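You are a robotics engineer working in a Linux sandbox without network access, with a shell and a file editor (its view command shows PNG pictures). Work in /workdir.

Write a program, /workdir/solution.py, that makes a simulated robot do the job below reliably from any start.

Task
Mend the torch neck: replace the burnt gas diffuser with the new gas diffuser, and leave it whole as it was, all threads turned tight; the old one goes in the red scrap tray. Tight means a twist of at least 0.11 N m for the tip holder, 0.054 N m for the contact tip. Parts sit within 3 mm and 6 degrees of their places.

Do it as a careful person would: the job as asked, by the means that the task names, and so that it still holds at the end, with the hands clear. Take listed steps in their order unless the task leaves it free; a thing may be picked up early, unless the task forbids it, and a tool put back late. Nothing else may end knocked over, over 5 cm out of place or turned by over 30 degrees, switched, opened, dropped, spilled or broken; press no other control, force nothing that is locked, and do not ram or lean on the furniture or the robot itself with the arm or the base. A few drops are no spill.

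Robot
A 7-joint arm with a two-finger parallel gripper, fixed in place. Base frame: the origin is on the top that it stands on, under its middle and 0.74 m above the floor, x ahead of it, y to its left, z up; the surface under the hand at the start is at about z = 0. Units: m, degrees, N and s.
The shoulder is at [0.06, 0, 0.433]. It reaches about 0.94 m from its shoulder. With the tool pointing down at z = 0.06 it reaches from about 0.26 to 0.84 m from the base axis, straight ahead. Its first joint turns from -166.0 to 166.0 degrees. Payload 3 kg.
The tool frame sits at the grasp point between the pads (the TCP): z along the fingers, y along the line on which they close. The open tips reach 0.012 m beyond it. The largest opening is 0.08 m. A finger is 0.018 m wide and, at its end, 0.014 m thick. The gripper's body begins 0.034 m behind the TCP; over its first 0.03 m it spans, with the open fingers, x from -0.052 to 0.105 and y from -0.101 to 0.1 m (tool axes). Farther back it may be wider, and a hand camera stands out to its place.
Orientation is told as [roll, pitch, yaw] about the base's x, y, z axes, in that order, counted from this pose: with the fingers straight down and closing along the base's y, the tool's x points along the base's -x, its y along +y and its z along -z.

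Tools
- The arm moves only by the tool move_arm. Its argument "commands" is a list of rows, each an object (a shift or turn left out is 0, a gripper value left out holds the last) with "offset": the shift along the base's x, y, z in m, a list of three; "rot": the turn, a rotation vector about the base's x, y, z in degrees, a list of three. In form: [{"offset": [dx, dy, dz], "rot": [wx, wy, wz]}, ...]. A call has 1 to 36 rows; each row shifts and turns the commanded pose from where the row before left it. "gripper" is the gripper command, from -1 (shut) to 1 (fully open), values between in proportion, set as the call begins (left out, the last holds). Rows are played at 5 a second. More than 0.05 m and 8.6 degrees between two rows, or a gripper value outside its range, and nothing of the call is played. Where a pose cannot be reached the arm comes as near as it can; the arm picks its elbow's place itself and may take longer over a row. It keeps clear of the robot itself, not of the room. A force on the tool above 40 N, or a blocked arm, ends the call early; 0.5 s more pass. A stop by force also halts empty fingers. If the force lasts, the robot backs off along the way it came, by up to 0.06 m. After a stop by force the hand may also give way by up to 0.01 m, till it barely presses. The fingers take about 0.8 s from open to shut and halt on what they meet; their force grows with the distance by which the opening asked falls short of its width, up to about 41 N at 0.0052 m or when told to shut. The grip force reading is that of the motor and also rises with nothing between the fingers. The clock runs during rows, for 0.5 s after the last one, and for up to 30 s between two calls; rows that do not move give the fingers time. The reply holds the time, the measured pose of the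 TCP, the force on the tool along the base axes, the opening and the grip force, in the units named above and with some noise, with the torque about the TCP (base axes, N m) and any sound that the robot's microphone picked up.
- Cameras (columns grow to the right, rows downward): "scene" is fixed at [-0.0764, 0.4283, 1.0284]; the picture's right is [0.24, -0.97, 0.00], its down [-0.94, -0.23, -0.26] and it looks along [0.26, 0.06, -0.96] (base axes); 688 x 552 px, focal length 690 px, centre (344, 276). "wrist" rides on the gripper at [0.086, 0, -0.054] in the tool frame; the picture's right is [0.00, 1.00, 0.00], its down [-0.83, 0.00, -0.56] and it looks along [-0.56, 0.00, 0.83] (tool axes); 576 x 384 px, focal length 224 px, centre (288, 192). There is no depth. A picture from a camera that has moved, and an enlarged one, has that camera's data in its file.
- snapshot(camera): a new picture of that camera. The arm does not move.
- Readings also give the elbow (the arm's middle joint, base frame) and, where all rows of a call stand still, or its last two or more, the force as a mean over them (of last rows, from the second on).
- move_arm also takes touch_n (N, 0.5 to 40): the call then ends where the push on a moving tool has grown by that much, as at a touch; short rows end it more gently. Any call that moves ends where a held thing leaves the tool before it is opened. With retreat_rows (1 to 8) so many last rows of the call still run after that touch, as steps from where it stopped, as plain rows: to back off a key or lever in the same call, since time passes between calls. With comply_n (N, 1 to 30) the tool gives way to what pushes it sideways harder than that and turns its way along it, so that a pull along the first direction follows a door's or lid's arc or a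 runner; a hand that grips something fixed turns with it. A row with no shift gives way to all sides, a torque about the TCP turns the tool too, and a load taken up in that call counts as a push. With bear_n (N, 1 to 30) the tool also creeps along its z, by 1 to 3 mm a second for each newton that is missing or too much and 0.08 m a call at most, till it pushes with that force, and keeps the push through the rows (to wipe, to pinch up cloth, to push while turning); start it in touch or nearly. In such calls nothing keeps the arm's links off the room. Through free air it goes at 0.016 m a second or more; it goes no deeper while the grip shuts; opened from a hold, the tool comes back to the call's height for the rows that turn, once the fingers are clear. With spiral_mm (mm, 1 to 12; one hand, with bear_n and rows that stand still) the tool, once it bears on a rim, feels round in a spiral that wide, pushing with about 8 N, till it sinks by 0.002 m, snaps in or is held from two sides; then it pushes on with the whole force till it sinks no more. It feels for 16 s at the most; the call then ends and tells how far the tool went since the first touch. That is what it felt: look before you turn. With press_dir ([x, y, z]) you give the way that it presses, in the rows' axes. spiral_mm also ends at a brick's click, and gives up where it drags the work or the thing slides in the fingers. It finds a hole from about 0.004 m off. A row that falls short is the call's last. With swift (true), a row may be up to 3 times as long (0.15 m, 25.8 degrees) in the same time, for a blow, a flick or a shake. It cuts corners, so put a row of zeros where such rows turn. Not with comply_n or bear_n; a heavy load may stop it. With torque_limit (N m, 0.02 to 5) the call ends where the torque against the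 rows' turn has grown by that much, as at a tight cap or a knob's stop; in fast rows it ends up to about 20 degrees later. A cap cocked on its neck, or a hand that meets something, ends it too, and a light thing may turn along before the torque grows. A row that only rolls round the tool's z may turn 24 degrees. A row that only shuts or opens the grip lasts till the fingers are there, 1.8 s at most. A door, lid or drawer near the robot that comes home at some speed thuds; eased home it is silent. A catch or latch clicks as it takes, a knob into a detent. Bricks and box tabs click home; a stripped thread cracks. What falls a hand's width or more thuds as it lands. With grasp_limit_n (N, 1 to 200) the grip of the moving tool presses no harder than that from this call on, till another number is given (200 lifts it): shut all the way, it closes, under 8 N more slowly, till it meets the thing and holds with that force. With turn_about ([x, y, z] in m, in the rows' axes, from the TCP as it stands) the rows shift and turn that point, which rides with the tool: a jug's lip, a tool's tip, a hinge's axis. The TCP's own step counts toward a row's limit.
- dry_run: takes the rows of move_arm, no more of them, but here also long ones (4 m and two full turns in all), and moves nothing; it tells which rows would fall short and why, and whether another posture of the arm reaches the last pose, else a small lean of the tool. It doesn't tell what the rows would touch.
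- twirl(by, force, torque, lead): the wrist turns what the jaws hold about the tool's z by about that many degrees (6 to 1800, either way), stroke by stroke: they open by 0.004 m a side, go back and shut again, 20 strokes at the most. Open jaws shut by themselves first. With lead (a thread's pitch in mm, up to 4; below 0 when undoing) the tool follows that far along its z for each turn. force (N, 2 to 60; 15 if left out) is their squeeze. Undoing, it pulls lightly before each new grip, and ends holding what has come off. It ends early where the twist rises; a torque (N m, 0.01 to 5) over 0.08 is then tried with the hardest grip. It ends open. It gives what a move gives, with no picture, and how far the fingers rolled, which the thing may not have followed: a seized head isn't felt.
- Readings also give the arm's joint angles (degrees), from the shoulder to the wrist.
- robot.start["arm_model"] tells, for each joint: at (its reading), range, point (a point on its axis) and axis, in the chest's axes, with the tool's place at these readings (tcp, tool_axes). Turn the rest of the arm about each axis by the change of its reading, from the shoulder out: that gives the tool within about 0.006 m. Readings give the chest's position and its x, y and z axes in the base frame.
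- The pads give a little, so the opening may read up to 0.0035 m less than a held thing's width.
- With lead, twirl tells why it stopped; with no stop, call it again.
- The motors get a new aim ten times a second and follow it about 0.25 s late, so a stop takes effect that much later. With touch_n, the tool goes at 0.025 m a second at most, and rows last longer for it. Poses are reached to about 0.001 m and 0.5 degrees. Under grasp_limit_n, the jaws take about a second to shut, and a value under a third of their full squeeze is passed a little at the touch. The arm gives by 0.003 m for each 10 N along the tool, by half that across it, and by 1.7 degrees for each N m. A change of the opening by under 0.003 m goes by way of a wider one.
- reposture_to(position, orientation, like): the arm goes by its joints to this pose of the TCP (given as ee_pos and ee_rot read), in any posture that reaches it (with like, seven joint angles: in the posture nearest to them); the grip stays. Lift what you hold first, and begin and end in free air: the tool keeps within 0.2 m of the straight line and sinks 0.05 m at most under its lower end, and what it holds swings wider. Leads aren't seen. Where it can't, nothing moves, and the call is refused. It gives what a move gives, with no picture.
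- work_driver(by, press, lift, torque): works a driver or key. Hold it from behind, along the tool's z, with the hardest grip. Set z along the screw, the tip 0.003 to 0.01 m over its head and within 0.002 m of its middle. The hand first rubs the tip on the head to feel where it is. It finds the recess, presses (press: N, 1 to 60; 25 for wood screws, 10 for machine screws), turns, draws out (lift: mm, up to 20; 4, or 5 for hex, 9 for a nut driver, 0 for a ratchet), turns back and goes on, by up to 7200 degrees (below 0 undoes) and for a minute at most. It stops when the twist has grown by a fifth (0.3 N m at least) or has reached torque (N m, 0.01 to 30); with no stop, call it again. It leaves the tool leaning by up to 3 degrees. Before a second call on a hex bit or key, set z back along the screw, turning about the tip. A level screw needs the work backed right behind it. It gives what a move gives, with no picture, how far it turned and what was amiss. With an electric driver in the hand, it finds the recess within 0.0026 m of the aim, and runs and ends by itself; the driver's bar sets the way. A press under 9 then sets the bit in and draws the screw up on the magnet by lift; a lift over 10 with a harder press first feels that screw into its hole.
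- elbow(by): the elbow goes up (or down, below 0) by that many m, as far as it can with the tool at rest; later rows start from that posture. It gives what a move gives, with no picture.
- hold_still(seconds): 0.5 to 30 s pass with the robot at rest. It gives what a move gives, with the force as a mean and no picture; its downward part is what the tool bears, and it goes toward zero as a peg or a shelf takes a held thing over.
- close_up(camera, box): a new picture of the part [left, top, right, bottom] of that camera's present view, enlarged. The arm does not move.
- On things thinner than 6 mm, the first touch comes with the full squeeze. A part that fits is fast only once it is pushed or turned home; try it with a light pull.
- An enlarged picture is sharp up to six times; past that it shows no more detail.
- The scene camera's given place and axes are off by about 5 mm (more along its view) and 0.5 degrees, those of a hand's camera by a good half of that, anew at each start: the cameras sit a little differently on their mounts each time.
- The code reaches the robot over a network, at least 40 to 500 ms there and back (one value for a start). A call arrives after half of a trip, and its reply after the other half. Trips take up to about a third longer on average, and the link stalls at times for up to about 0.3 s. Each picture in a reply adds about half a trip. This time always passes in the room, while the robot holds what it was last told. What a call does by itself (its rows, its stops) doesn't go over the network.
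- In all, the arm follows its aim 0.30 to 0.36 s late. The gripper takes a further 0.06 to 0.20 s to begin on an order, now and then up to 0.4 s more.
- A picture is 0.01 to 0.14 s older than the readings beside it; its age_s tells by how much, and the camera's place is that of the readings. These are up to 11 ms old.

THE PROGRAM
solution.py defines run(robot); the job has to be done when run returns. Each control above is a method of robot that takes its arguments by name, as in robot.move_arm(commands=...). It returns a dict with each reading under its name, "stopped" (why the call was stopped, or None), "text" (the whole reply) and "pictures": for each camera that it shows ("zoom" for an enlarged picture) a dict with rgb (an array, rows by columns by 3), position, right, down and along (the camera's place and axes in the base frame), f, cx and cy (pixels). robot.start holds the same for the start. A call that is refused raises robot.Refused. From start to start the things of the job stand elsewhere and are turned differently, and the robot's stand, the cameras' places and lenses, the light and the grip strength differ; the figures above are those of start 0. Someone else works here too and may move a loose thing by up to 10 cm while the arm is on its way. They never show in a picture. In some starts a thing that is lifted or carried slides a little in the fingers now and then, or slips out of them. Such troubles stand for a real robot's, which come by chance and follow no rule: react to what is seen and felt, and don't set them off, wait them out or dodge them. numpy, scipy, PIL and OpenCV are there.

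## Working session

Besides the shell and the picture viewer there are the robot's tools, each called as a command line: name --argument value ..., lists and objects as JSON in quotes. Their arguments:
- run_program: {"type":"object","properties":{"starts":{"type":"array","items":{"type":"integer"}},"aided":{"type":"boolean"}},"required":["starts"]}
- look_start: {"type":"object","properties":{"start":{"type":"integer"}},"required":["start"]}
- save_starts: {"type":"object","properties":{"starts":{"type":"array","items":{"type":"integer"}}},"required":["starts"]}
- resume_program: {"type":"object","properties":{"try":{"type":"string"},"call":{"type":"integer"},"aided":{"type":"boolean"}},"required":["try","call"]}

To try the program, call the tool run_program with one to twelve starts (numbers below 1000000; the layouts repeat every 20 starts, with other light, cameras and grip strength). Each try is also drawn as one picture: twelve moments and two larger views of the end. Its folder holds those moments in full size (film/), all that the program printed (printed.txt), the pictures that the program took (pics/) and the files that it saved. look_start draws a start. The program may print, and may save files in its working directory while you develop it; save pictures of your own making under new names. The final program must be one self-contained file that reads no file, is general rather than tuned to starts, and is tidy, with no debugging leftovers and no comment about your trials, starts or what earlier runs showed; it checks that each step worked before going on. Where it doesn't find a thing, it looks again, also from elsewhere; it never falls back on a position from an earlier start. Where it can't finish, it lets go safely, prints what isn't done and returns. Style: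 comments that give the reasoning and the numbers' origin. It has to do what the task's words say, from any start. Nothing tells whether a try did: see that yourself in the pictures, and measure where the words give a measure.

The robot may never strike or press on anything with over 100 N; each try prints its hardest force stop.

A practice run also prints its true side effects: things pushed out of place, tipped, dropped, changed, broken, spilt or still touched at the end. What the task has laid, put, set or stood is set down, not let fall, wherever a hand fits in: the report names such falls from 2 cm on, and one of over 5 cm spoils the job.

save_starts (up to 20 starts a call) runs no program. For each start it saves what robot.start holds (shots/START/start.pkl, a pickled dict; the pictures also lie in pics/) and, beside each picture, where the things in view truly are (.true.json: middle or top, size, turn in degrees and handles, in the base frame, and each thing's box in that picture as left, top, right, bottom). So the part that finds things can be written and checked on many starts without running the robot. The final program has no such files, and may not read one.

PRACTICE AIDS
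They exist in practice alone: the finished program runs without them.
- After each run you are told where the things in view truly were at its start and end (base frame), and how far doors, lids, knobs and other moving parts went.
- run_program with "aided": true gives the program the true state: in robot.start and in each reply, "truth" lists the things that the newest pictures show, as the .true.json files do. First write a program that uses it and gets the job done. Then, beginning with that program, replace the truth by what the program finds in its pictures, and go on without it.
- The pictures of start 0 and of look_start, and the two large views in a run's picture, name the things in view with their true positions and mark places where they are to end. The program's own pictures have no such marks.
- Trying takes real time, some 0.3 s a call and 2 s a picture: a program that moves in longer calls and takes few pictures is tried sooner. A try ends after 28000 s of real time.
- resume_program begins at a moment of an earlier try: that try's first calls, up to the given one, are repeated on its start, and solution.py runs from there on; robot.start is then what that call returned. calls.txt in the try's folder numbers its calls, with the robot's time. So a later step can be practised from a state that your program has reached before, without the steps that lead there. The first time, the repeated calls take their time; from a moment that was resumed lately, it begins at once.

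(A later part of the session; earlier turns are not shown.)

```bash
cd /workdir/work/src && cat a_head.py c_arm.py d_room.py
```

```text
"""Mend a torch neck: swap its burnt gas diffuser for the new one.

From the bottom up, the torch's upright stem carries the diffuser, a spatter ring, the tip holder (on a thread, with
the contact tip screwed into it) and, over them all, the nozzle (a push fit). The robot stands the nozzle, the holder
and the ring on the bench, sets the burnt diffuser into the scrap tray, and builds the torch up again with the new one.

Big things are found by their colours, the parts by matching their outlines to the edges in the hand camera's
pictures. Each part is looked at before it is taken from the bench, while it is held and after it is put; when it is
not as expected, it is set down or searched for, and its step starts over. A part that has fallen is stood up again,
after a shove into the open if it lies hemmed in. Units are m, degrees and N.
"""
from collections import Counter, namedtuple
from functools import cached_property, lru_cache, partial
from itertools import chain, groupby, islice, product, takewhile

import cv2
import numpy as np
from scipy.spatial import ConvexHull
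from scipy.spatial.transform import Rotation

UP = np.array([0.0, 0.0, 1.0])


class Trouble(Exception):
    """A step did not work; the caller may look again and retry."""


class Jolt(Trouble):
    """The robot stopped a call at its force limit."""


class Failure(Exception):
    """A step cannot be done."""


def heading(degrees):
    """The level unit vector at this angle from the base's x."""
    return np.array([np.cos(np.radians(degrees)), np.sin(np.radians(degrees)), 0.0])


def bearing(vector):
    return float(np.degrees(np.arctan2(vector[1], vector[0])))


def wrap(degrees):
    return (degrees + 180.0) % 360.0 - 180.0


def unit(vector):
    return vector / np.linalg.norm(vector, axis=-1, keepdims=True)


def cross(a, b):
    """As numpy's, for two single vectors and ten times as fast."""
    return np.array([a[1] * b[2] - a[2] * b[1], a[2] * b[0] - a[0] * b[2], a[0] * b[1] - a[1] * b[0]])


def at_height(point, z):
    return np.array([point[0], point[1], z], float)


def spin(degrees):
    return Rotation.from_euler('z', degrees, degrees=True).as_matrix()


def box(*values):
    """All combinations of these xs, ys and zs; of two each, they are a box's corners."""
    return np.array(list(product(*values)), float)


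def cost_of(option):
    return option[0]


def cheapest(options):
    """The things of a list of options (cost, thing), in the order of their costs."""
    return [thing for _, thing in sorted(options, key=cost_of)]


# ---------------------------------------------------------------- the arm

SHOULDER = np.array([0.06, 0.0, 0.433])
TOOL_DOWN = np.diag([-1.0, 1.0, -1.0])
# From the arm's model: the wrist's centre lies 0.207 m behind the TCP and 0.088 m aside; upper arm and forearm
# are 0.327 and 0.393 m long, the latter cranked by 12 degrees. The elbow's stops leave 0.20 to 0.72 m between
# shoulder and wrist; keep inside that.
WRIST_BACK, WRIST_ASIDE, UPPER_ARM, FOREARM, CRANK = 0.207, 0.088, 0.327, 0.393, np.radians(12)
WRIST_NEAREST, WRIST_FARTHEST = 0.235, 0.690
# The last joint reads about (bearing of the TCP - yaw) and runs from -209 to 119 degrees: so yaw - bearing may
# lie in this range, with a reserve for the elbow's swing.
YAW_RANGE = (-105.0, 195.0)
FINGER_REACH = 0.012
# The thinnest thing gripped reads 0.01 m, so jaws that read less than this are empty.
EMPTY = 0.006


@lru_cache(maxsize=4096)
def tool_axes(roll, pitch, yaw):
    return Rotation.from_euler('xyz', [roll, pitch, yaw], degrees=True).as_matrix() @ TOOL_DOWN


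class Pose(namedtuple('Pose', 'p yaw pitch roll', defaults=(0.0, 0.0))):
    """A place of the TCP with a yaw that counts whole turns. Pitch is the lean about the jaws' closing line."""

    @property
    def axes(self):
        return tool_axes(self.roll, self.pitch, self.yaw)

    def moved(self, shift):
        return self._replace(p=self.p + shift)

    def at_height(self, z):
        return self._replace(p=at_height(self.p, z))

    def backed(self, distance):
        return self.moved(-distance * self.axes[:, 2])

    def towards(self, other, share):
        return Pose(*(a + (b - a) * share for a, b in zip(self, other)))

    def resembles(self, other):
        """Whether the two are within 0.02 m and about 20 degrees."""
        return np.linalg.norm(self.p - other.p) < 0.02 and abs(self.axes - other.axes).max() < 0.35


def line(start, end, step=0.04, turn=8.0):
    """The poses of a straight move, one a row; a row may shift 0.05 m and turn 8.6 degrees at the most."""
    angle = np.hypot(abs(end.yaw - start.yaw) + abs(end.roll - start.roll), end.pitch - start.pitch)
    count = int(np.ceil(max(np.linalg.norm(end.p - start.p) / step, angle / turn, 1)))
    return [start.towards(end, (i + 1) / count) for i in range(count)]


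def wrist_frame(pose):
    """The wrist's centre, the forearm's axis and the axis of the wrist's hinge, with the elbow upright. The hinge
    is square to forearm and tool, and the centre square to it beside the tool: two rounds settle that."""
    along = pose.axes[:, 2]
    flange = pose.p - WRIST_BACK * along
    hinge = heading(bearing(flange - SHOULDER) + 90)
    for _ in range(2):
        out = flange - WRIST_ASIDE * unit(cross(along, hinge)) - SHOULDER
        span, left = np.linalg.norm(out), heading(bearing(out) + 90)
        dip = CRANK + np.arccos(min((span ** 2 + FOREARM ** 2 - UPPER_ARM ** 2) / (2 * span * FOREARM), 1))
        forearm = (np.cos(dip) * out + np.sin(dip) * cross(left, out)) / span
        hinge = unit(cross(forearm, along))
        hinge *= np.copysign(1, hinge @ left)
    return flange - WRIST_ASIDE * cross(along, hinge), forearm, hinge


def overreach(pose):
    """How far the wrist lies beyond (+) or short of (-) its comfortable range."""
    span = np.linalg.norm(wrist_frame(pose)[0] - SHOULDER)
    return span - np.clip(span, WRIST_NEAREST, WRIST_FARTHEST)


def within_reach(pose):
    """The pose, shifted to or from the base as far as the reach needs."""
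    outward = heading(bearing(pose.p - SHOULDER))
    for _ in range(8):
        excess = overreach(pose)
        if abs(excess) < 0.0005:
            break
        pose = pose.moved(-excess * outward)
    return pose


def yaws_like(yaw, point, period=360.0):
    """All yaws, equal to this one but for whole periods, that the last joint allows at that point."""
    low, high = bearing(point - SHOULDER) + np.array(YAW_RANGE)
    return np.arange(low + (yaw - low) % period, high, period)


class Arm:
    """Moves the tool and keeps account of the commanded pose, which the robot does not tell."""

    def __init__(self, robot):
        self.robot = robot
        self.reply = robot.start
        self.holding = False
        self.opening = self.width
        self.take_over()

    @property
    def axes(self):
        return tool_axes(*self.reply['ee_rot'])

    @property
    def p(self):
        return np.array(self.reply['ee_pos'], float)

    @property
    def width(self):
        return self.reply['grip_width']

    @property
    def twisted(self):
        """Whether upper arm or forearm has rolled about a quarter turn from the posture with the elbow upright."""
        joints = self.reply['joint angles']
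        return abs(joints[2]) > 80 or abs(joints[4]) > 100

    def take_over(self):
        """After a call that ended early, the commanded pose is where the tool is. The last joint tells which
        whole turn the yaw is in."""
        roll, pitch, yaw = self.reply['ee_rot']
        about = bearing(self.p - SHOULDER) - self.reply['joint angles'][6]
        self.aim = Pose(self.p, about + wrap(yaw - about), pitch, roll)
        self.arrivals = 1

    def rows(self, poses):
        return [{'offset': (pose.p - before.p).tolist(),
                 'rot': Rotation.from_matrix(pose.axes @ before.axes.T).as_rotvec(degrees=True).tolist()}
                for before, pose in zip([self.aim] + poses, poses)]

    def play(self, poses, **options):
        """Plays the poses; tells whether a touch or a twist ended them early."""
        for first in range(0, len(poses), 36):
            batch = poses[first:first + 36]
            self.reply = self.robot.move_arm(commands=self.rows(batch), **options)
            stop, fell_short = self.reply['stopped'] or '', 'out of reach' in self.reply['text']
            self.aim = batch[-1]
            if stop or fell_short or 'bear_n' in options:
                self.take_over()
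            if self.holding and (self.width < EMPTY or 'left the tool' in stop):
                self.holding = False
                raise Trouble('it slipped out of the fingers')
            if 'passed its limit' in stop:
                raise Jolt('the force on the hand was too high')
            if stop and ('touch_n' in options or 'torque_limit' in options or 'bear_n' in options):
                return True
            if stop or fell_short:
                raise Trouble(stop or 'the arm fell short')
        return False

    def go(self, pose, step=0.04, turn=8.0, rest=0, **options):
        return self.play(line(self.aim, pose, step, turn) + [pose] * rest, **options)

    def shift(self, dz, **options):
        return self.go(self.aim.moved(dz * UP), **options)

    def arrive(self, path):
        """Plays a path through free air, seeing to the elbow after each 35 degrees of lean, which swing it up to
        0.08 m aside. The tool then rests within some 0.5 mm of its command, on either side: the mean of these misses
        is the error of the account."""
        pitch = self.aim.pitch
        for number, leg in groupby(path + path[-1:], lambda pose: abs(pose.pitch - pitch) // 35):
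            if number:
                self.raise_elbow()
            self.play(list(leg))
        self.arrivals += 1
        self.aim = self.aim.moved((self.p - self.aim.p) / min(self.arrivals, 10))

    def make_up_height(self):
        """The arm may stick 0.0015 m over or under its command: this commands the rest of the way."""
        wanted, self.aim = self.aim, self.aim.at_height(self.p[2])
        self.go(wanted, rest=1)

    def open(self, width):
        self.holding, self.opening = False, width
        self.play([self.aim], gripper=float(np.clip(width / 0.04 - 1, -1, 1)))

    def shut(self):
        """First slowly, under 8 N, so as to flick nothing away; then with the full force. That is as high as the
        robot's force limit, so squeezing a fixed part may end the call, and so may a part that settles between the
        pads: the jaws are then told once more. Their width tells what they have got."""
        self.play([self.aim], gripper=-1.0, grasp_limit_n=7)
        try:
            self.play([self.aim], gripper=-1.0, grasp_limit_n=200)
        except Trouble:
            self.play([self.aim], gripper=-1.0)

    def give_way(self):
        """Takes the side load off the tool: the arm gives 0.00015 m for each newton across it."""
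        self.go(self.aim.moved(0.00015 * at_height(self.reply['force'], 0.0)))

    def can_play(self, poses):
        """Asks the robot whether a path is within its joints' range and clear of its own body."""
        picked = [poses[i] for i in np.unique(np.linspace(0, len(poses) - 1, 30).round().astype(int))]
        try:
            return 'fall short' not in self.robot.dry_run(commands=self.rows(picked))['text']
        except self.robot.Refused:
            return False

    def raise_elbow(self):
        """The elbow drifts aside as the tool turns, while the plans count on its being upright; up to 0.08 m of
        that shifts the wrist by 0.03 m at most."""
        left = heading(bearing(wrist_frame(self.aim)[0] - SHOULDER) + 90)
        if abs((self.reply['elbow'] - SHOULDER) @ left) > 0.08:
            self.reply = self.robot.elbow(by=0.3)
            self.take_over()

    def reposture(self, pose):
        """Goes by the joints to a downward pose high over the bench, with the elbow upright; tells whether it could."""
        turn = bearing(pose.p - SHOULDER)
        try:
            self.reply = self.robot.reposture_to(position=pose.p.tolist(), orientation=[0, 0, wrap(pose.yaw)],
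                                                 like=[turn, 0, 0, 110, 0, 70, turn - pose.yaw])
        except self.robot.Refused:
            return False
        self.take_over()
        return True


# ---------------------------------------------------------------- keeping clear

class Solid:
    """A convex obstacle."""

    def __init__(self, corners):
        self.planes = np.unique(ConvexHull(corners).equations.round(6), axis=0)
        self.low, self.high = corners.min(axis=0), corners.max(axis=0)

    def distance(self, points):
        """Distance outside the solid; at its edges it comes out somewhat too small, which is the safe side."""
        return (self.planes[:, :3] @ points.T + self.planes[:, 3:]).max(axis=0)


def placed(corners, origin, yaw):
    return corners @ spin(yaw).T + at_height(origin, 0.0)


# The robot's pedestal with its foot and its post, as measured in the scene pictures.
PEDESTAL = [Solid(box((-0.18, 0.155), (-0.135, 0.225), (0.0, 0.1))),
            Solid(box((-0.1, 0.14), (-0.1, 0.1), (0.1, 0.5))),
            Solid(box((-0.2, -0.12), (0.14, 0.22), (0.1, 1.2)))]


def grid(xs, ys, zs, step=0.014):
    """Points that fill a box."""
    return box(*(np.linspace(a, b, int(np.ceil(abs(b - a) / step)) + 1) for a, b in (xs, ys, zs)))


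def shell(xs, ys, zs, step=0.009):
    """Points on the front (+z) and the sides of a box, too close for the torch's stem to pass between."""
    points = grid(xs, ys, zs, step)
    return points[(points == points.max(axis=0)).any(axis=1) | (points == points.min(axis=0))[:, :2].any(axis=1)]


# The hand in tool axes, as measured in the scene camera's pictures: palm, the box beside it, the camera, its stalk,
# the handle over the palm and the round wrist. All reach far back, to cover the way in along the fingers too.
HAND = np.vstack([shell((-0.022, 0.022), (-0.102, 0.102), (-0.034, -0.13)),
                  shell((-0.054, -0.022), (-0.017, 0.017), (-0.046, -0.13)),
                  shell((0.074, 0.11), (-0.014, 0.014), (-0.052, -0.14)),
                  shell((0.022, 0.074), (-0.006, 0.006), (-0.07, -0.14)),
                  shell((-0.038, 0.038), (-0.088, -0.025), (-0.113, -0.18)),
                  [0.046 * heading(angle) - back * UP for angle in range(0, 360, 12)
                   for back in np.arange(0.11, 0.25, 0.012)]])


@lru_cache(maxsize=64)
def finger_points(opening):
    """The fingers in tool axes: 0.018 m wide, 0.014 m thick at their ends and twice that at the palm."""
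    inner = opening / 2
    finger = np.vstack([grid((-0.009, 0.009), (inner, inner + 0.014), (FINGER_REACH, -0.008), 0.009),
                        grid((-0.011, 0.011), (inner + 0.004, inner + 0.022), (-0.02, -0.02), 0.009),
                        grid((-0.011, 0.011), (inner + 0.008, inner + 0.028), (-0.03, -0.03), 0.009)])
    return np.vstack([finger, finger * [1, -1, 1]])


# Wrist and forearm, with z along the forearm and y along the hinge: 0.06 m thick about both axes, with a bulge to
# 0.135 m on the left.
FOREARM_SHELL = shell((-0.06, 0.06), (-0.06, 0.135), (0.06, -0.22), 0.014)


def forearm_points(pose):
    wrist, forearm, hinge = wrist_frame(pose)
    return wrist + FOREARM_SHELL @ [cross(hinge, forearm), hinge, forearm]


def gap(points, solids):
    """The least distance of the points from the solids; more than 0.04 m is of no interest."""
    points = np.asfortranarray(points)
    low, high = points.min(axis=0) - 0.04, points.max(axis=0) + 0.04
    return min([0.04] + [solid.distance(points).min() for solid in solids
                         if all(solid.low < high) and all(solid.high > low)])


def in_view(point, eye, solids):
    """Whether no solid is at the point or hides it from the eye."""
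    return gap(np.linspace(point, eye, 100), solids + PEDESTAL) > 0


def hand_gap(pose, solids):
    """The least distance of palm, camera and forearm from the bench and the solids."""
    hand, forearm = HAND @ pose.axes.T + pose.p, forearm_points(pose)
    return min(hand[:, 2].min(), forearm[:, 2].min(), gap(hand, solids + PEDESTAL), gap(forearm, solids))


def finger_gap(pose, opening, solids):
    return gap(finger_points(opening) @ pose.axes.T + pose.p, solids + PEDESTAL)


# Paths keep this clear of everything. A long part can slide down by 0.03 m before its end leaves the pads, so a
# load is lifted by the sum of both before it travels.
CLEARANCE, SLIDE = 0.015, 0.03
LIFT = CLEARANCE + SLIDE


def route(arm, goal, solids, load):
    """Up, across and down to the goal, at the lowest height where hand and load (points in tool axes) stay clear.
    Up and down, and across only if there is no other way, it will do that they stay as clear as at the path's ends."""
    def clearance(pose):
        carried = load @ pose.axes.T
        ends = pose.p + np.vstack([finger_points(arm.width) @ pose.axes.T, carried, carried - SLIDE * UP])
        return min(hand_gap(pose, solids), ends[:, 2].min(), gap(ends, solids + PEDESTAL))

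    # A load travels at 0.1 m/s, half the usual speed, so that it would not roll far if it fell.
    start, step = arm.aim, 0.02 if len(load) else 0.04
    up, down = (min(CLEARANCE, clearance(end)) for end in (start, goal))
    for across in sorted({CLEARANCE, min(up, down)}, reverse=True):
        for height in np.arange(min(start.p[2], goal.p[2]), 0.5, 0.02):
            high = [end.at_height(max(height, end.p[2])) for end in (start, goal)]
            legs = [(start, high[0], up), (*high, across), (high[1], goal, down)]
            if all(clearance(within_reach(pose)) > least - 0.001 for a, b, least in legs for pose in line(a, b, 0.02)):
                # The arm follows 0.3 s late: a row of rest keeps it from cutting a corner.
                poses = [within_reach(pose) for a, b, _ in legs for pose in line(a, b, step) + [b]]
                path = [start]
                for pose in poses[:-2] + [goal]:
                    path += line(path[-1], pose, 0.048, 8.2)
                return path[1:]
    return None
```

```bash
cd /workdir/work/src && cat b_sight.py b_parts.py
```

```text
# ---------------------------------------------------------------- pictures

class Picture:
    """A picture with its camera. The offset corrects the camera's place; the hand's hulls mark what it hides."""

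    def __init__(self, data, offset=0.0, hand=()):
        self.eye = np.array(data['position'], float) + offset
        self.basis = np.array([data['right'], data['down'], data['along']], float)
        self.focal = data['f']
        self.centre = np.array([data['cx'], data['cy']]) - 0.5
        # Logarithms turn light and colour cast into constants; the 6 keeps the grain of dark places down.
        self.log = np.log(np.asarray(data['rgb'], np.float32) + 6)
        self.size = np.array(self.log.shape[1::-1])
        self.visible = np.ones(self.log.shape[:2], np.float32)
        for points in hand:
            cv2.fillConvexPoly(self.visible, cv2.convexHull(self.pixels(points).round().astype(np.int32)), 0.0)
        self.edge_fields = {}

    def pixels(self, points):
        local = (points - self.eye) @ self.basis.T
        return self.centre + self.focal * local[..., :2] / np.maximum(local[..., 2:], 0.005)

    def read(self, image, pixels):
        """The image's values at these pixels, 0 beyond its border."""
        flat = np.resize(pixels.astype(np.float32), (pixels.size // 2000 + 1, 1000, 2))
        values = cv2.remap(image, flat, None, cv2.INTER_LINEAR).reshape(-1, *image.shape[2:])
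        return values[:pixels.size // 2].reshape(*pixels.shape[:-1], *image.shape[2:])

    def at(self, image, points):
        return self.read(image, self.pixels(points))

    @cached_property
    def colours(self):
        """Masks of the things' colours, told from the bench's own green so that light and cast drop out."""
        red, green, blue = cv2.split(cv2.GaussianBlur(self.log, (0, 0), 0.7))
        tints = np.dstack([red - green, blue - green, (red + green + blue) / 3])
        # A cast trades red for blue and leaves their sum, which is about -0.14 on the bench and 0 on grey things.
        greenish = (abs(tints[..., 0] + tints[..., 1] + 0.15) < 0.06) & (abs(tints[..., 0] - tints[..., 1]) < 0.35)
        red, blue, light = cv2.split(tints - (np.median(tints[greenish], axis=0) if greenish.any() else 0))
        # Measured (red, blue): plate (-0.3, 0.14), rack (0.27, -0.28), tray (1.2, 0.05), paper (0.12, 0.02).
        # Each bound lies about halfway between such a colour and its neighbour's.
        masks = {'teal': (red < -0.13) & (blue > 0.06) & (blue < 0.3) & (blue < -0.75 * red),
                 'tan': (red > 0.15) & (red < 0.5) & (blue < -0.14),
                 'red': (red > 0.55) & (blue > -0.15),
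                 'white': (abs(red - 0.13) < 0.1) & (abs(blue - 0.02) < 0.11) & (light > 0.2),
                 'bench': (abs(red) < 0.08) & (abs(blue) < 0.07) & (red + blue < 0.08) & (abs(light + 0.1) < 0.5)}
        # The rack's labels count as rack: they are up to 19 pixels long.
        filled = cv2.morphologyEx(masks['tan'].astype(np.uint8), cv2.MORPH_CLOSE, np.ones((19, 19)))
        masks['tan'] |= (filled > 0) & ~masks['bench']
        return {name: mask * self.visible for name, mask in masks.items()}

    def near(self, colour, pixels):
        """A mask of the places within so many pixels of that colour."""
        return cv2.dilate(self.colours[colour], np.ones((2 * int(pixels) + 1,) * 2))

    @cached_property
    def specks(self):
        """A mask of what is small and stands out from its surroundings by 15 % in some colour."""
        grey = (self.log * 45).astype(np.uint8)
        odd = cv2.absdiff(grey, cv2.medianBlur(grey, 31)).max(axis=2) > 0.15 * 45
        return cv2.morphologyEx(odd * self.visible, cv2.MORPH_CLOSE, np.ones((9, 9)))

    @cached_property
    def roughness(self):
        """Fine texture, from 0 to 1: about 0.7 on an enlarged knurl and 0.25 on smooth metal."""
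        grey = self.log.mean(axis=2)
        fine = abs(cv2.GaussianBlur(grey, (0, 0), 0.5) - cv2.GaussianBlur(grey, (0, 0), 1))
        fine = cv2.GaussianBlur(fine, (0, 0), 2)
        return fine / (fine + 0.02) * self.visible

    def edges(self, blur):
        """The edges as vectors at twice their angle, so that dark-to-light and light-to-dark count alike.
        Their length nears 1 for steps of well over 8 % in brightness."""
        blur = round(max(blur, 0.6), 1)
        if blur not in self.edge_fields:
            down, right = np.gradient(cv2.GaussianBlur(self.log, (0, 0), blur), axis=(0, 1))
            field = np.dstack([(right ** 2 - down ** 2).mean(axis=2), (2 * right * down).mean(axis=2)])
            field *= 2 * np.pi * (blur ** 2 + 0.5)
            step = np.sqrt(np.linalg.norm(field, axis=2)) + 1e-6
            self.edge_fields[blur] = field * (self.visible / (step * (step + 0.08)))[..., None]
        return self.edge_fields[blur]


def climb(score, seeds, steps, rounds=9):
    """The best-scoring pose near the seeds: the best are tried a step to each side, ever fewer of them and with
    ever smaller steps. The score also gets the step's share of the first, to blur by."""
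    around = np.array(list(product((0, -1, 1), repeat=len(steps)))) * np.array(steps)
    poses = np.asarray(seeds, float)
    for share in 0.65 ** np.arange(rounds + 1):
        values = np.concatenate([score(poses[i:i + 3000], share) for i in range(0, len(poses), 3000)])
        best = poses[np.argsort(-values)[:4 + int(60 * share ** 2)]]
        poses = np.unique((best[:, None] + around * share).reshape(-1, len(steps)), axis=0)
    return best[0], float(values.max())


def patch(middle, reach, step):
    """Level places (x, y) that fill a circle."""
    line = np.arange(-(reach // step), reach // step + 1) * step
    places = np.stack(np.meshgrid(line, line), axis=-1).reshape(-1, 2)
    return places[np.linalg.norm(places, axis=1) <= reach] + middle[:2]


def with_yaws(places, step):
    yaws = np.arange(0, 360, step)
    return np.column_stack([np.repeat(places, len(yaws), axis=0), np.tile(yaws, len(places))])


# ---------------------------------------------------------------- the things on the bench

STEM_TOP = 0.136


def rim(xs, ys, z, out):
    """Points along a level rectangle's sides, that much outside of it."""
    (x0, x1), (y0, y1) = xs, ys
    return np.vstack([grid(xs, (y, y), (z, z), (x1 - x0) / 12) for y in (y0 - out, y1 + out)] +
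                     [grid((x, x), ys, (z, z), (y1 - y0) / 8) for x in (x0 - out, x1 + out)])


def sloped(points):
    """Lays level points onto the leaflet's face, which rises 0.26 m over 0.147 m."""
    return np.column_stack([points[:, 0], np.outer(points[:, 1], unit(np.array([0.147, 0.26])))])


class Fixture:
    """A thing known by a coloured rectangular face; all sizes are measured in the pictures."""

    def __init__(self, colour, xs, ys, heights, bodies, lay=lambda points: points, marks=None):
        self.colour, self.bodies, self.marks = colour, bodies, marks
        self.half_sizes = np.ptp([xs, ys], axis=1) / 2
        self.step = min(np.ptp(ys) / 6, 0.03)
        self.inside, self.outside = (
            lay(np.vstack([rim(xs, ys, z, side * self.step * 0.5 ** i) for z in heights for i in range(4)]))
            for side in (-1, 1))
        self.middle = self.inside.mean(axis=0)

    def score(self, pictures, poses, share):
        """For the share of the outline where the colour ends; against, where it goes on or bench lies inside."""
        def world(points):
            level = (points[:, 0] + 1j * points[:, 1]) * np.exp(1j * np.radians(poses[:, 2:]))
            return np.dstack([level.real + poses[:, :1], level.imag + poses[:, 1:2], 0 * level.real + points[:, 2]])

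        inside, outside = world(self.inside), world(self.outside)
        total = 0.0
        for picture in pictures:
            own, pale, bench = (picture.colours[name] for name in (self.colour, 'white', 'bench'))
            within = picture.at(np.dstack([own, bench]), inside)
            beyond = picture.at(picture.visible - np.maximum(1.5 * own, pale), outside)
            outline = (within[..., 0] * beyond).mean(axis=1)
            if self.marks:
                colour, points = self.marks
                outline *= 0.2 + 0.8 * picture.at(picture.near(colour, 2 + 12 * share), world(points)).mean(axis=1)
            total += outline - within[..., 1].mean(axis=1) / 4
        return total

    def refine(self, pictures, seeds):
        return climb(partial(self.score, pictures), seeds, [self.step, self.step, 6.0], 10)

    def find(self, pictures, middle, reach):
        """Place and yaw of the best match within reach, and its score: up to about 1 for each picture."""
        places = patch(middle, reach, self.step)
        points = np.column_stack([places, np.full(len(places), self.middle[2])])
        seen = sum(picture.at(picture.near(self.colour, 15), points) for picture in pictures)
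        seeds = with_yaws(places[seen > 0.5], 10)
        if not len(seeds):
            return None, 0.0
        shift = complex(*self.middle[:2]) * np.exp(1j * np.radians(seeds[:, 2]))
        return self.refine(pictures, seeds - np.column_stack([shift.real, shift.imag, 0 * shift.real]))

    def solids(self, pose):
        return [Solid(placed(body, pose, pose[2])) for body in self.bodies]


# The torch's frame has its origin under the upright stem and x towards the clamp, whose top is white. Its bodies
# are plate, clamp, neck (level, then rising), collar, seat and stem, and the wall, along which it is screwed down.
TORCH = Fixture('teal', (-0.0405, 0.1375), (-0.044, 0.044), [0.006],
                [box((-0.0405, 0.1375), (-0.044, 0.044), (0, 0.008)),
                 box((0.054, 0.092), (-0.027, 0.027), (0, 0.048)),
                 box((0.092, 0.147), (-0.018, 0.018), (0, 0.046)),
                 box((0.01, 0.054), (-0.01, 0.01), (0.017, 0.042)),
                 np.vstack([box((0.002, 0.03), (-0.01, 0.01), (0.03,)), box((-0.012, 0.012), (-0.01, 0.01), (0.066,))]),
                 box((-0.013, 0.013), (-0.013, 0.013), (0.066, 0.084)),
                 box((-0.009, 0.009), (-0.009, 0.009), (0.084, 0.1)),
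                 box((-0.005, 0.005), (-0.005, 0.005), (0.1, STEM_TOP)),
                 box((-1.0, 1.0), (-0.6, -0.465), (0, 1.2))],
                marks=('white', grid((0.058, 0.083), (-0.02, 0.02), (0.055, 0.055))))
RACK = Fixture('tan', (-0.145, 0.145), (-0.035, 0.035), [0.014], [box((-0.145, 0.145), (-0.035, 0.035), (0, 0.014))])
TRAY = Fixture('red', (-0.065, 0.065), (-0.048, 0.048), [0.0, 0.03],
               [box((x, x + 0.005), (-0.048, 0.048), (0, 0.03)) for x in (-0.065, 0.06)] +
               [box((-0.065, 0.065), (y, y + 0.005), (0, 0.03)) for y in (-0.048, 0.043)])
# Floor and wall are as pale as the leaflet, but lack its teal drawings.
LEAFLET = Fixture('white', (-0.21, 0.21), (0.0, 0.3), [0.0],
                  [np.vstack([box((-0.21, 0.21), (0, 0.193), (0,)), box((-0.21, 0.21), (0.14, 0.153), (0.265,))])],
                  sloped, ('teal', sloped(np.vstack([box((0.12, 0.155, 0.19), (0.052, 0.085), (0,)),
                                                     [(0.065, 0.042, 0), (-0.127, 0.188, 0)]]))))


# ---------------------------------------------------------------- the torch's parts

Sighting = namedtuple('Sighting', 'score foot axis')


class Hold(namedtuple('Hold', 'foot axis')):
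    """A held part's foot and axis, in tool axes."""

    @property
    def lean(self):
        """The tool's pitch at which the part is upright; it lies level at a pitch of 90 degrees less."""
        return float(np.degrees(np.arctan2(self.axis[0], -self.axis[2])))


def stands(pose):
    return pose.axis[2] > 0.9


def best_of(sightings):
    return max(sightings, key=lambda seen: seen.score, default=Sighting(0.0, None, UP))


def level(height):
    """A floor of one height."""
    return lambda places: np.full(len(places), height)


class Part:
    """A turned part. Its profile is a list of (radius, height over its foot), as measured in enlarged pictures;
    seat is its foot's height on the torch, grip the TCP's height over its foot, width what the jaws then read.
    Lying, it is gripped at one of the lying_grips from its foot, best at the first; set down with up to steady
    degrees of tilt, it rights itself. Knurl is the two heights between which it is knurled.
    Foot and axis tell where it rests or, while that is not known, where it was last."""

    def __init__(self, name, profile, bores, seat, grip, width, lying_grips, steady, knurl=None):
        self.name, self.seat, self.grip, self.width = name, seat, grip, width
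        self.lying_grips, self.steady, self.knurl = lying_grips, steady, knurl
        self.radius, self.height = np.max(profile, axis=0)
        self.short = self.height < 0.03
        self.known, self.foot, self.axis = False, None, UP
        # Samples along the sides: radius, height, slope, length, left or right.
        flanks = []
        for (r0, z0), (r1, z1) in zip(profile, profile[1:]):
            count = int(np.ceil((z1 - z0) / 0.004))
            flanks += [(r0 + (r1 - r0) * share, z0 + (z1 - z0) * share, (r1 - r0) / (z1 - z0), (z1 - z0) / count, side)
                       for share in (np.arange(count) + 0.5) / count for side in (-1, 1)]
        self.flanks = np.array(flanks).T
        # Samples round the end faces: radius, height, angle, the way the face looks, whether it is a bore.
        circles = [(*profile[0], -1, 0), (*profile[-1], 1, 0), (bores[0], 0, -1, 1), (bores[1], self.height, 1, 1)]
        self.circles = np.array([(r, z, angle, facing, bore) for r, z, facing, bore in circles if r
                                 for angle in np.linspace(-np.pi, np.pi, 20, endpoint=False) + np.pi / 20]).T

    def rests(self, foot, axis=UP):
        self.known, self.foot, self.axis = True, foot, axis

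    def middle(self, pose):
        """The part's middle for anything that has a foot and an axis: itself, a sighting or a hold."""
        return pose.foot + self.height / 2 * pose.axis

    def points(self, pose):
        """Points on a cylinder round the part."""
        across = unit(np.cross(pose.axis, (0.6, 0.8, 0.01)))
        circle = [np.cos(a) * across + np.sin(a) * np.cross(pose.axis, across) for a in np.arange(8) * np.pi / 4]
        return np.array([pose.foot + z * pose.axis + self.radius * out for out in circle
                         for z in np.linspace(0, self.height, 2 + int(self.height / 0.015))])

    def span(self, axes):
        """The opening that the part takes up between jaws with these axes; they meet 0.04 m of its length at most."""
        along = min(abs(self.axis @ axes[:, 1]), 1)
        return round(self.width * np.sqrt(1 - along ** 2) + min(self.height, 0.04) * along, 3)

    def hold_in(self, tcp, axes):
        """How the part comes to sit in jaws that shut there: they centre it and turn it square to them, while
        along their faces it stays where it is."""
        axis, along = unit(self.axis @ axes * [1, 0, 1]), (tcp - self.foot) @ self.axis
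        return Hold((self.foot + along * self.axis - tcp) @ axes * [1, 0, 1] - along * axis, axis)

    def outline(self, feet, axes, eye):
        """For each pose, the part's edges as seen from the eye: short strokes (middles, vectors), none if hidden."""
        high = ((eye - feet) * axes).sum(axis=1, keepdims=True)
        aside = eye - feet - high * axes
        far = np.linalg.norm(aside, axis=1, keepdims=True) + 1e-9
        frame = np.stack([aside / far, np.cross(axes, aside / far), axes], axis=1)
        # A side shows as an edge where its tangent plane passes through the eye.
        r, z, slope, length, side = self.flanks
        cos = (r + slope * (high - z)) / far
        sin = side * np.sqrt(np.clip(1 - cos ** 2, 0, 1))
        middles = [np.dstack([r * cos, r * sin, z + 0 * cos])]
        strokes = [np.dstack([slope * cos, slope * sin, 1 + 0 * cos]) * (length * (abs(cos) < 1))[..., None]]
        r, z, angle, facing, bore = self.circles
        cos, sin = np.cos(angle), np.sin(angle)
        shown = (facing * (high - z) > 0.2 * far) | ((bore == 0) & (cos * far > r))
        middles.append(np.column_stack([r * cos, r * sin, z]) + 0 * far[..., None])
        strokes.append(np.column_stack([-sin, cos, 0 * r]) * (r * np.pi / 10 * shown)[..., None])
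        return feet[:, None] + np.hstack(middles) @ frame, np.hstack(strokes) @ frame

    def match(self, picture, feet, axes, blur):
        """How well the picture's edges run along the outline: about 0 on average, 0.5 to 0.8 on the part."""
        middles, strokes = self.outline(feet, axes + 0 * feet, picture.eye)
        pixels = picture.pixels(middles)
        strokes = (picture.pixels(middles + strokes) - pixels) @ np.array([1, 1j])
        length = abs(strokes) + 1e-9
        edges = picture.read(picture.edges(blur), pixels) @ np.array([1, 1j])
        return -(edges.conj() * strokes ** 2 / length).real.sum(axis=1) / length.sum(axis=1)

    def match_knurl(self, picture, feet, axes):
        """How much rougher the picture is on the knurled band than before and behind it. A lying part needs that,
        as its shiny sides mirror the bench and its ends are much alike."""
        if not self.knurl:
            return 0.0
        low, high = self.knurl
        heights = low - 0.004, low + 0.002, (low + high) / 2, high - 0.002, high + 0.004
        z, angle = box(heights, np.linspace(-1, 1, 5)).T
        side = unit(np.cross(axes, picture.eye - feet))
        local = np.column_stack([self.radius * np.sin(angle), self.radius * np.cos(angle), z])
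        rough = picture.at(picture.roughness, feet[:, None] + local @ np.stack([side, np.cross(side, axes), axes], 1))
        on_band = (low < z) & (z < high)
        return (rough[:, on_band].mean(axis=1) - rough[:, ~on_band].mean(axis=1)) * (axes[:, 2] < 0.9)

    def fit(self, picture, posed, seeds, steps, handicap=lambda poses: 0.0):
        """The best match near the seeds; posed turns an array of them into feet and axes. The picture is blurred by
        0.0012 m at first, so that no edge falls between two seeds, and by 0.00025 m in the end."""
        scale = picture.focal / np.linalg.norm(posed(seeds[:1])[0] + self.height / 2 * UP - picture.eye)

        def score(poses, share):
            feet, axes = posed(poses)
            outline = self.match(picture, feet, axes, scale * max(0.0012 * share, 0.00025))
            return outline + self.match_knurl(picture, feet, axes) / 2 - handicap(poses)

        best, value = climb(score, seeds, steps)
        (foot,), (axis,) = posed(best[None])
        return Sighting(value, foot, axis)

    def resting(self, floor, poses):
        """Feet and axes for poses on the floor: (x, y) stands, (x, y, yaw) lies with its middle there."""
        places = np.column_stack([poses[:, :2], floor(poses[:, :2])])
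        if poses.shape[1] == 2:
            return places, UP + 0 * places
        axes = np.column_stack([np.cos(np.radians(poses[:, 2])), np.sin(np.radians(poses[:, 2])), 0 * poses[:, 2]])
        return places + self.radius * UP - axes * self.height / 2, axes

    def fit_resting(self, picture, middle, reach, floor, lying=False):
        """The best match within reach of that place, standing or lying on the floor (a height for each place)."""
        seeds, steps = patch(middle, reach, 0.002), [0.002, 0.002]
        if lying:
            # In one step of turn, the part's ends move by under 0.005 m.
            turn = 180 / round(self.height / 0.003 + 6)
            seeds, steps = with_yaws(patch(middle, reach, 0.003), turn), [0.003, 0.003, turn]
        return self.fit(picture, partial(self.resting, floor), seeds, steps)

    def fit_leaning(self, picture, seen, floor):
        """The best match near a lying sighting, with one end propped up. The middle rises along its line of sight,
        where the picture has shown it."""
        middle = self.middle(seen)
        ray = (picture.eye - middle) / (picture.eye - middle)[2]

        def posed(poses):
            axes = Rotation.from_euler('yz', poses[:, 2:], degrees=True).apply([1, 0, 0])
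            half = self.height / 2 * axes
            middles = middle + poses[:, :2] @ np.eye(3)[:2]
            heights = floor(middles - np.sign(half[:, 2:]) * half) + self.radius + abs(half[:, 2])
            return middles + np.outer(heights - middle[2], ray) - half, axes

        shifts = (-0.004, 0, 0.004)
        seeds = box(shifts, shifts, range(-40, 41, 8), bearing(seen.axis) + np.arange(-15, 16, 5))
        return self.fit(picture, posed, seeds, [0.002, 0.002, 4, 3])

    def fit_freely(self, picture, foot):
        """The best upright match near a fair guess, with the distance from the camera free too: the size tells it."""
        ray = unit(foot + self.height * UP - picture.eye)
        across = unit(np.cross(ray, picture.basis[1]))
        ways = np.array([across, np.cross(ray, across), ray])
        return self.fit(picture, lambda shifts: (foot + shifts @ ways, UP + 0 * shifts), np.zeros((1, 3)),
                        [0.001, 0.001, 0.005])

    def fit_held(self, picture, tcp, frame, hold):
        """The best match in the jaws. They let the part slide along its axis, and a long one swing about their
        closing line and cock by its taper of 6 degrees; a little play along that line takes up the camera's error."""
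        along = hold.foot @ hold.axis

        def posed(poses):
            axes = Rotation.from_euler('yx', poses[:, 2:], degrees=True).apply(hold.axis)
            feet = hold.foot - along * hold.axis + (along - poses[:, :1]) * axes + poses[:, 1:2] * [0, 1, 0]
            return tcp + feet @ frame.T, axes @ frame.T

        slides = np.arange(-0.002, along + self.height + FINGER_REACH, 0.002)
        if self.short:
            return self.fit(picture, posed, box(slides, (0,), (0,), (0,)), [0.0015, 0.0006, 0, 0])
        # A swing goes along the camera's view and shows little: 10 degrees of it have to gain 0.02, the match's noise.
        return self.fit(picture, posed, box(slides, (0,), range(-40, 41, 4), (-4, 0, 4)), [0.0015, 0.0006, 3, 1.5],
                        lambda poses: 0.002 * abs(poses[:, 2]))

    def suspects(self, picture, places, floor, lying):
        """Of these places, those that look most like the part in a wide picture, each 0.02 m from the others."""
        tops = np.column_stack([places, floor(places) + (self.radius if lying else self.height)])
        poses = places[picture.at(picture.specks, tops) > 0.5]
        if lying:
            poses = with_yaws(poses, 20 if self.short else 10)
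        scores = np.concatenate([[]] + [self.match(picture, *self.resting(floor, poses[first:first + 3000]), 0.8)
                                        for first in range(0, len(poses), 3000)])
        # A few pixels wide, a part still scores over 0.3.
        while scores.max(initial=0) > 0.3:
            place = poses[scores.argmax(), :2]
            yield at_height(place, floor(place[None])[0])
            scores[np.linalg.norm(poses[:, :2] - place, axis=1) < 0.02] = 0

    def brightness(self, picture, seen):
        """The grey level that a quarter of the part exceeds in the picture."""
        inner = 0.8 * self.points(seen) + 0.2 * self.middle(seen)
        return np.exp(np.percentile(picture.at(picture.log, inner).mean(axis=1), 75))

    def colour_shares(self, picture, seen):
        """How much of the part's core shows each of the big things' colours."""
        core = (self.points(seen) + self.middle(seen)) / 2
        return {colour: picture.at(mask, core).mean() for colour, mask in picture.colours.items()}


def torch_parts():
    """Nozzle, tip holder with its contact tip, spatter ring, burnt diffuser, new diffuser. The fingertips stay
    0.0025 m clear of what a short part stands on, and the palm 0.006 m clear of a long part's top. The steady tilt
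    is about half of that at which the part would topple."""
    nozzle = [(0.0133, 0.0), (0.0133, 0.069), (0.0105, 0.097)]
    holder = [(0.0086, 0.0), (0.0086, 0.023), (0.0058, 0.026), (0.0058, 0.047), (0.003, 0.0532)]
    ring = [(0.0095, 0.0), (0.0095, 0.0086), (0.0088, 0.0092)]
    diffuser = [(0.0094, 0.0), (0.0094, 0.0158)]
    return (Part('nozzle', nozzle, (0.0105, 0.0082), 0.084, 0.070, 0.0263, (0.068, 0.055, 0.04, 0.025, 0.01, 0.085), 5,
                 knurl=(0.008, 0.024)),
            Part('tip holder', holder, (0.005, 0), 0.125, 0.026, 0.0168, (0.043, 0.016, 0.005, 0.036, 0.05), 10),
            Part('spatter ring', ring, (0.0072, 0.0072), 0.116, 0.0145, 0.018, (0.0045,), 30),
            Part('burnt diffuser', diffuser, (0.007, 0.007), 0.1, 0.0145, 0.018, (0.008,), 25),
            Part('new diffuser', diffuser, (0.007, 0.007), 0.1, 0.0145, 0.018, (0.008,), 25))
```

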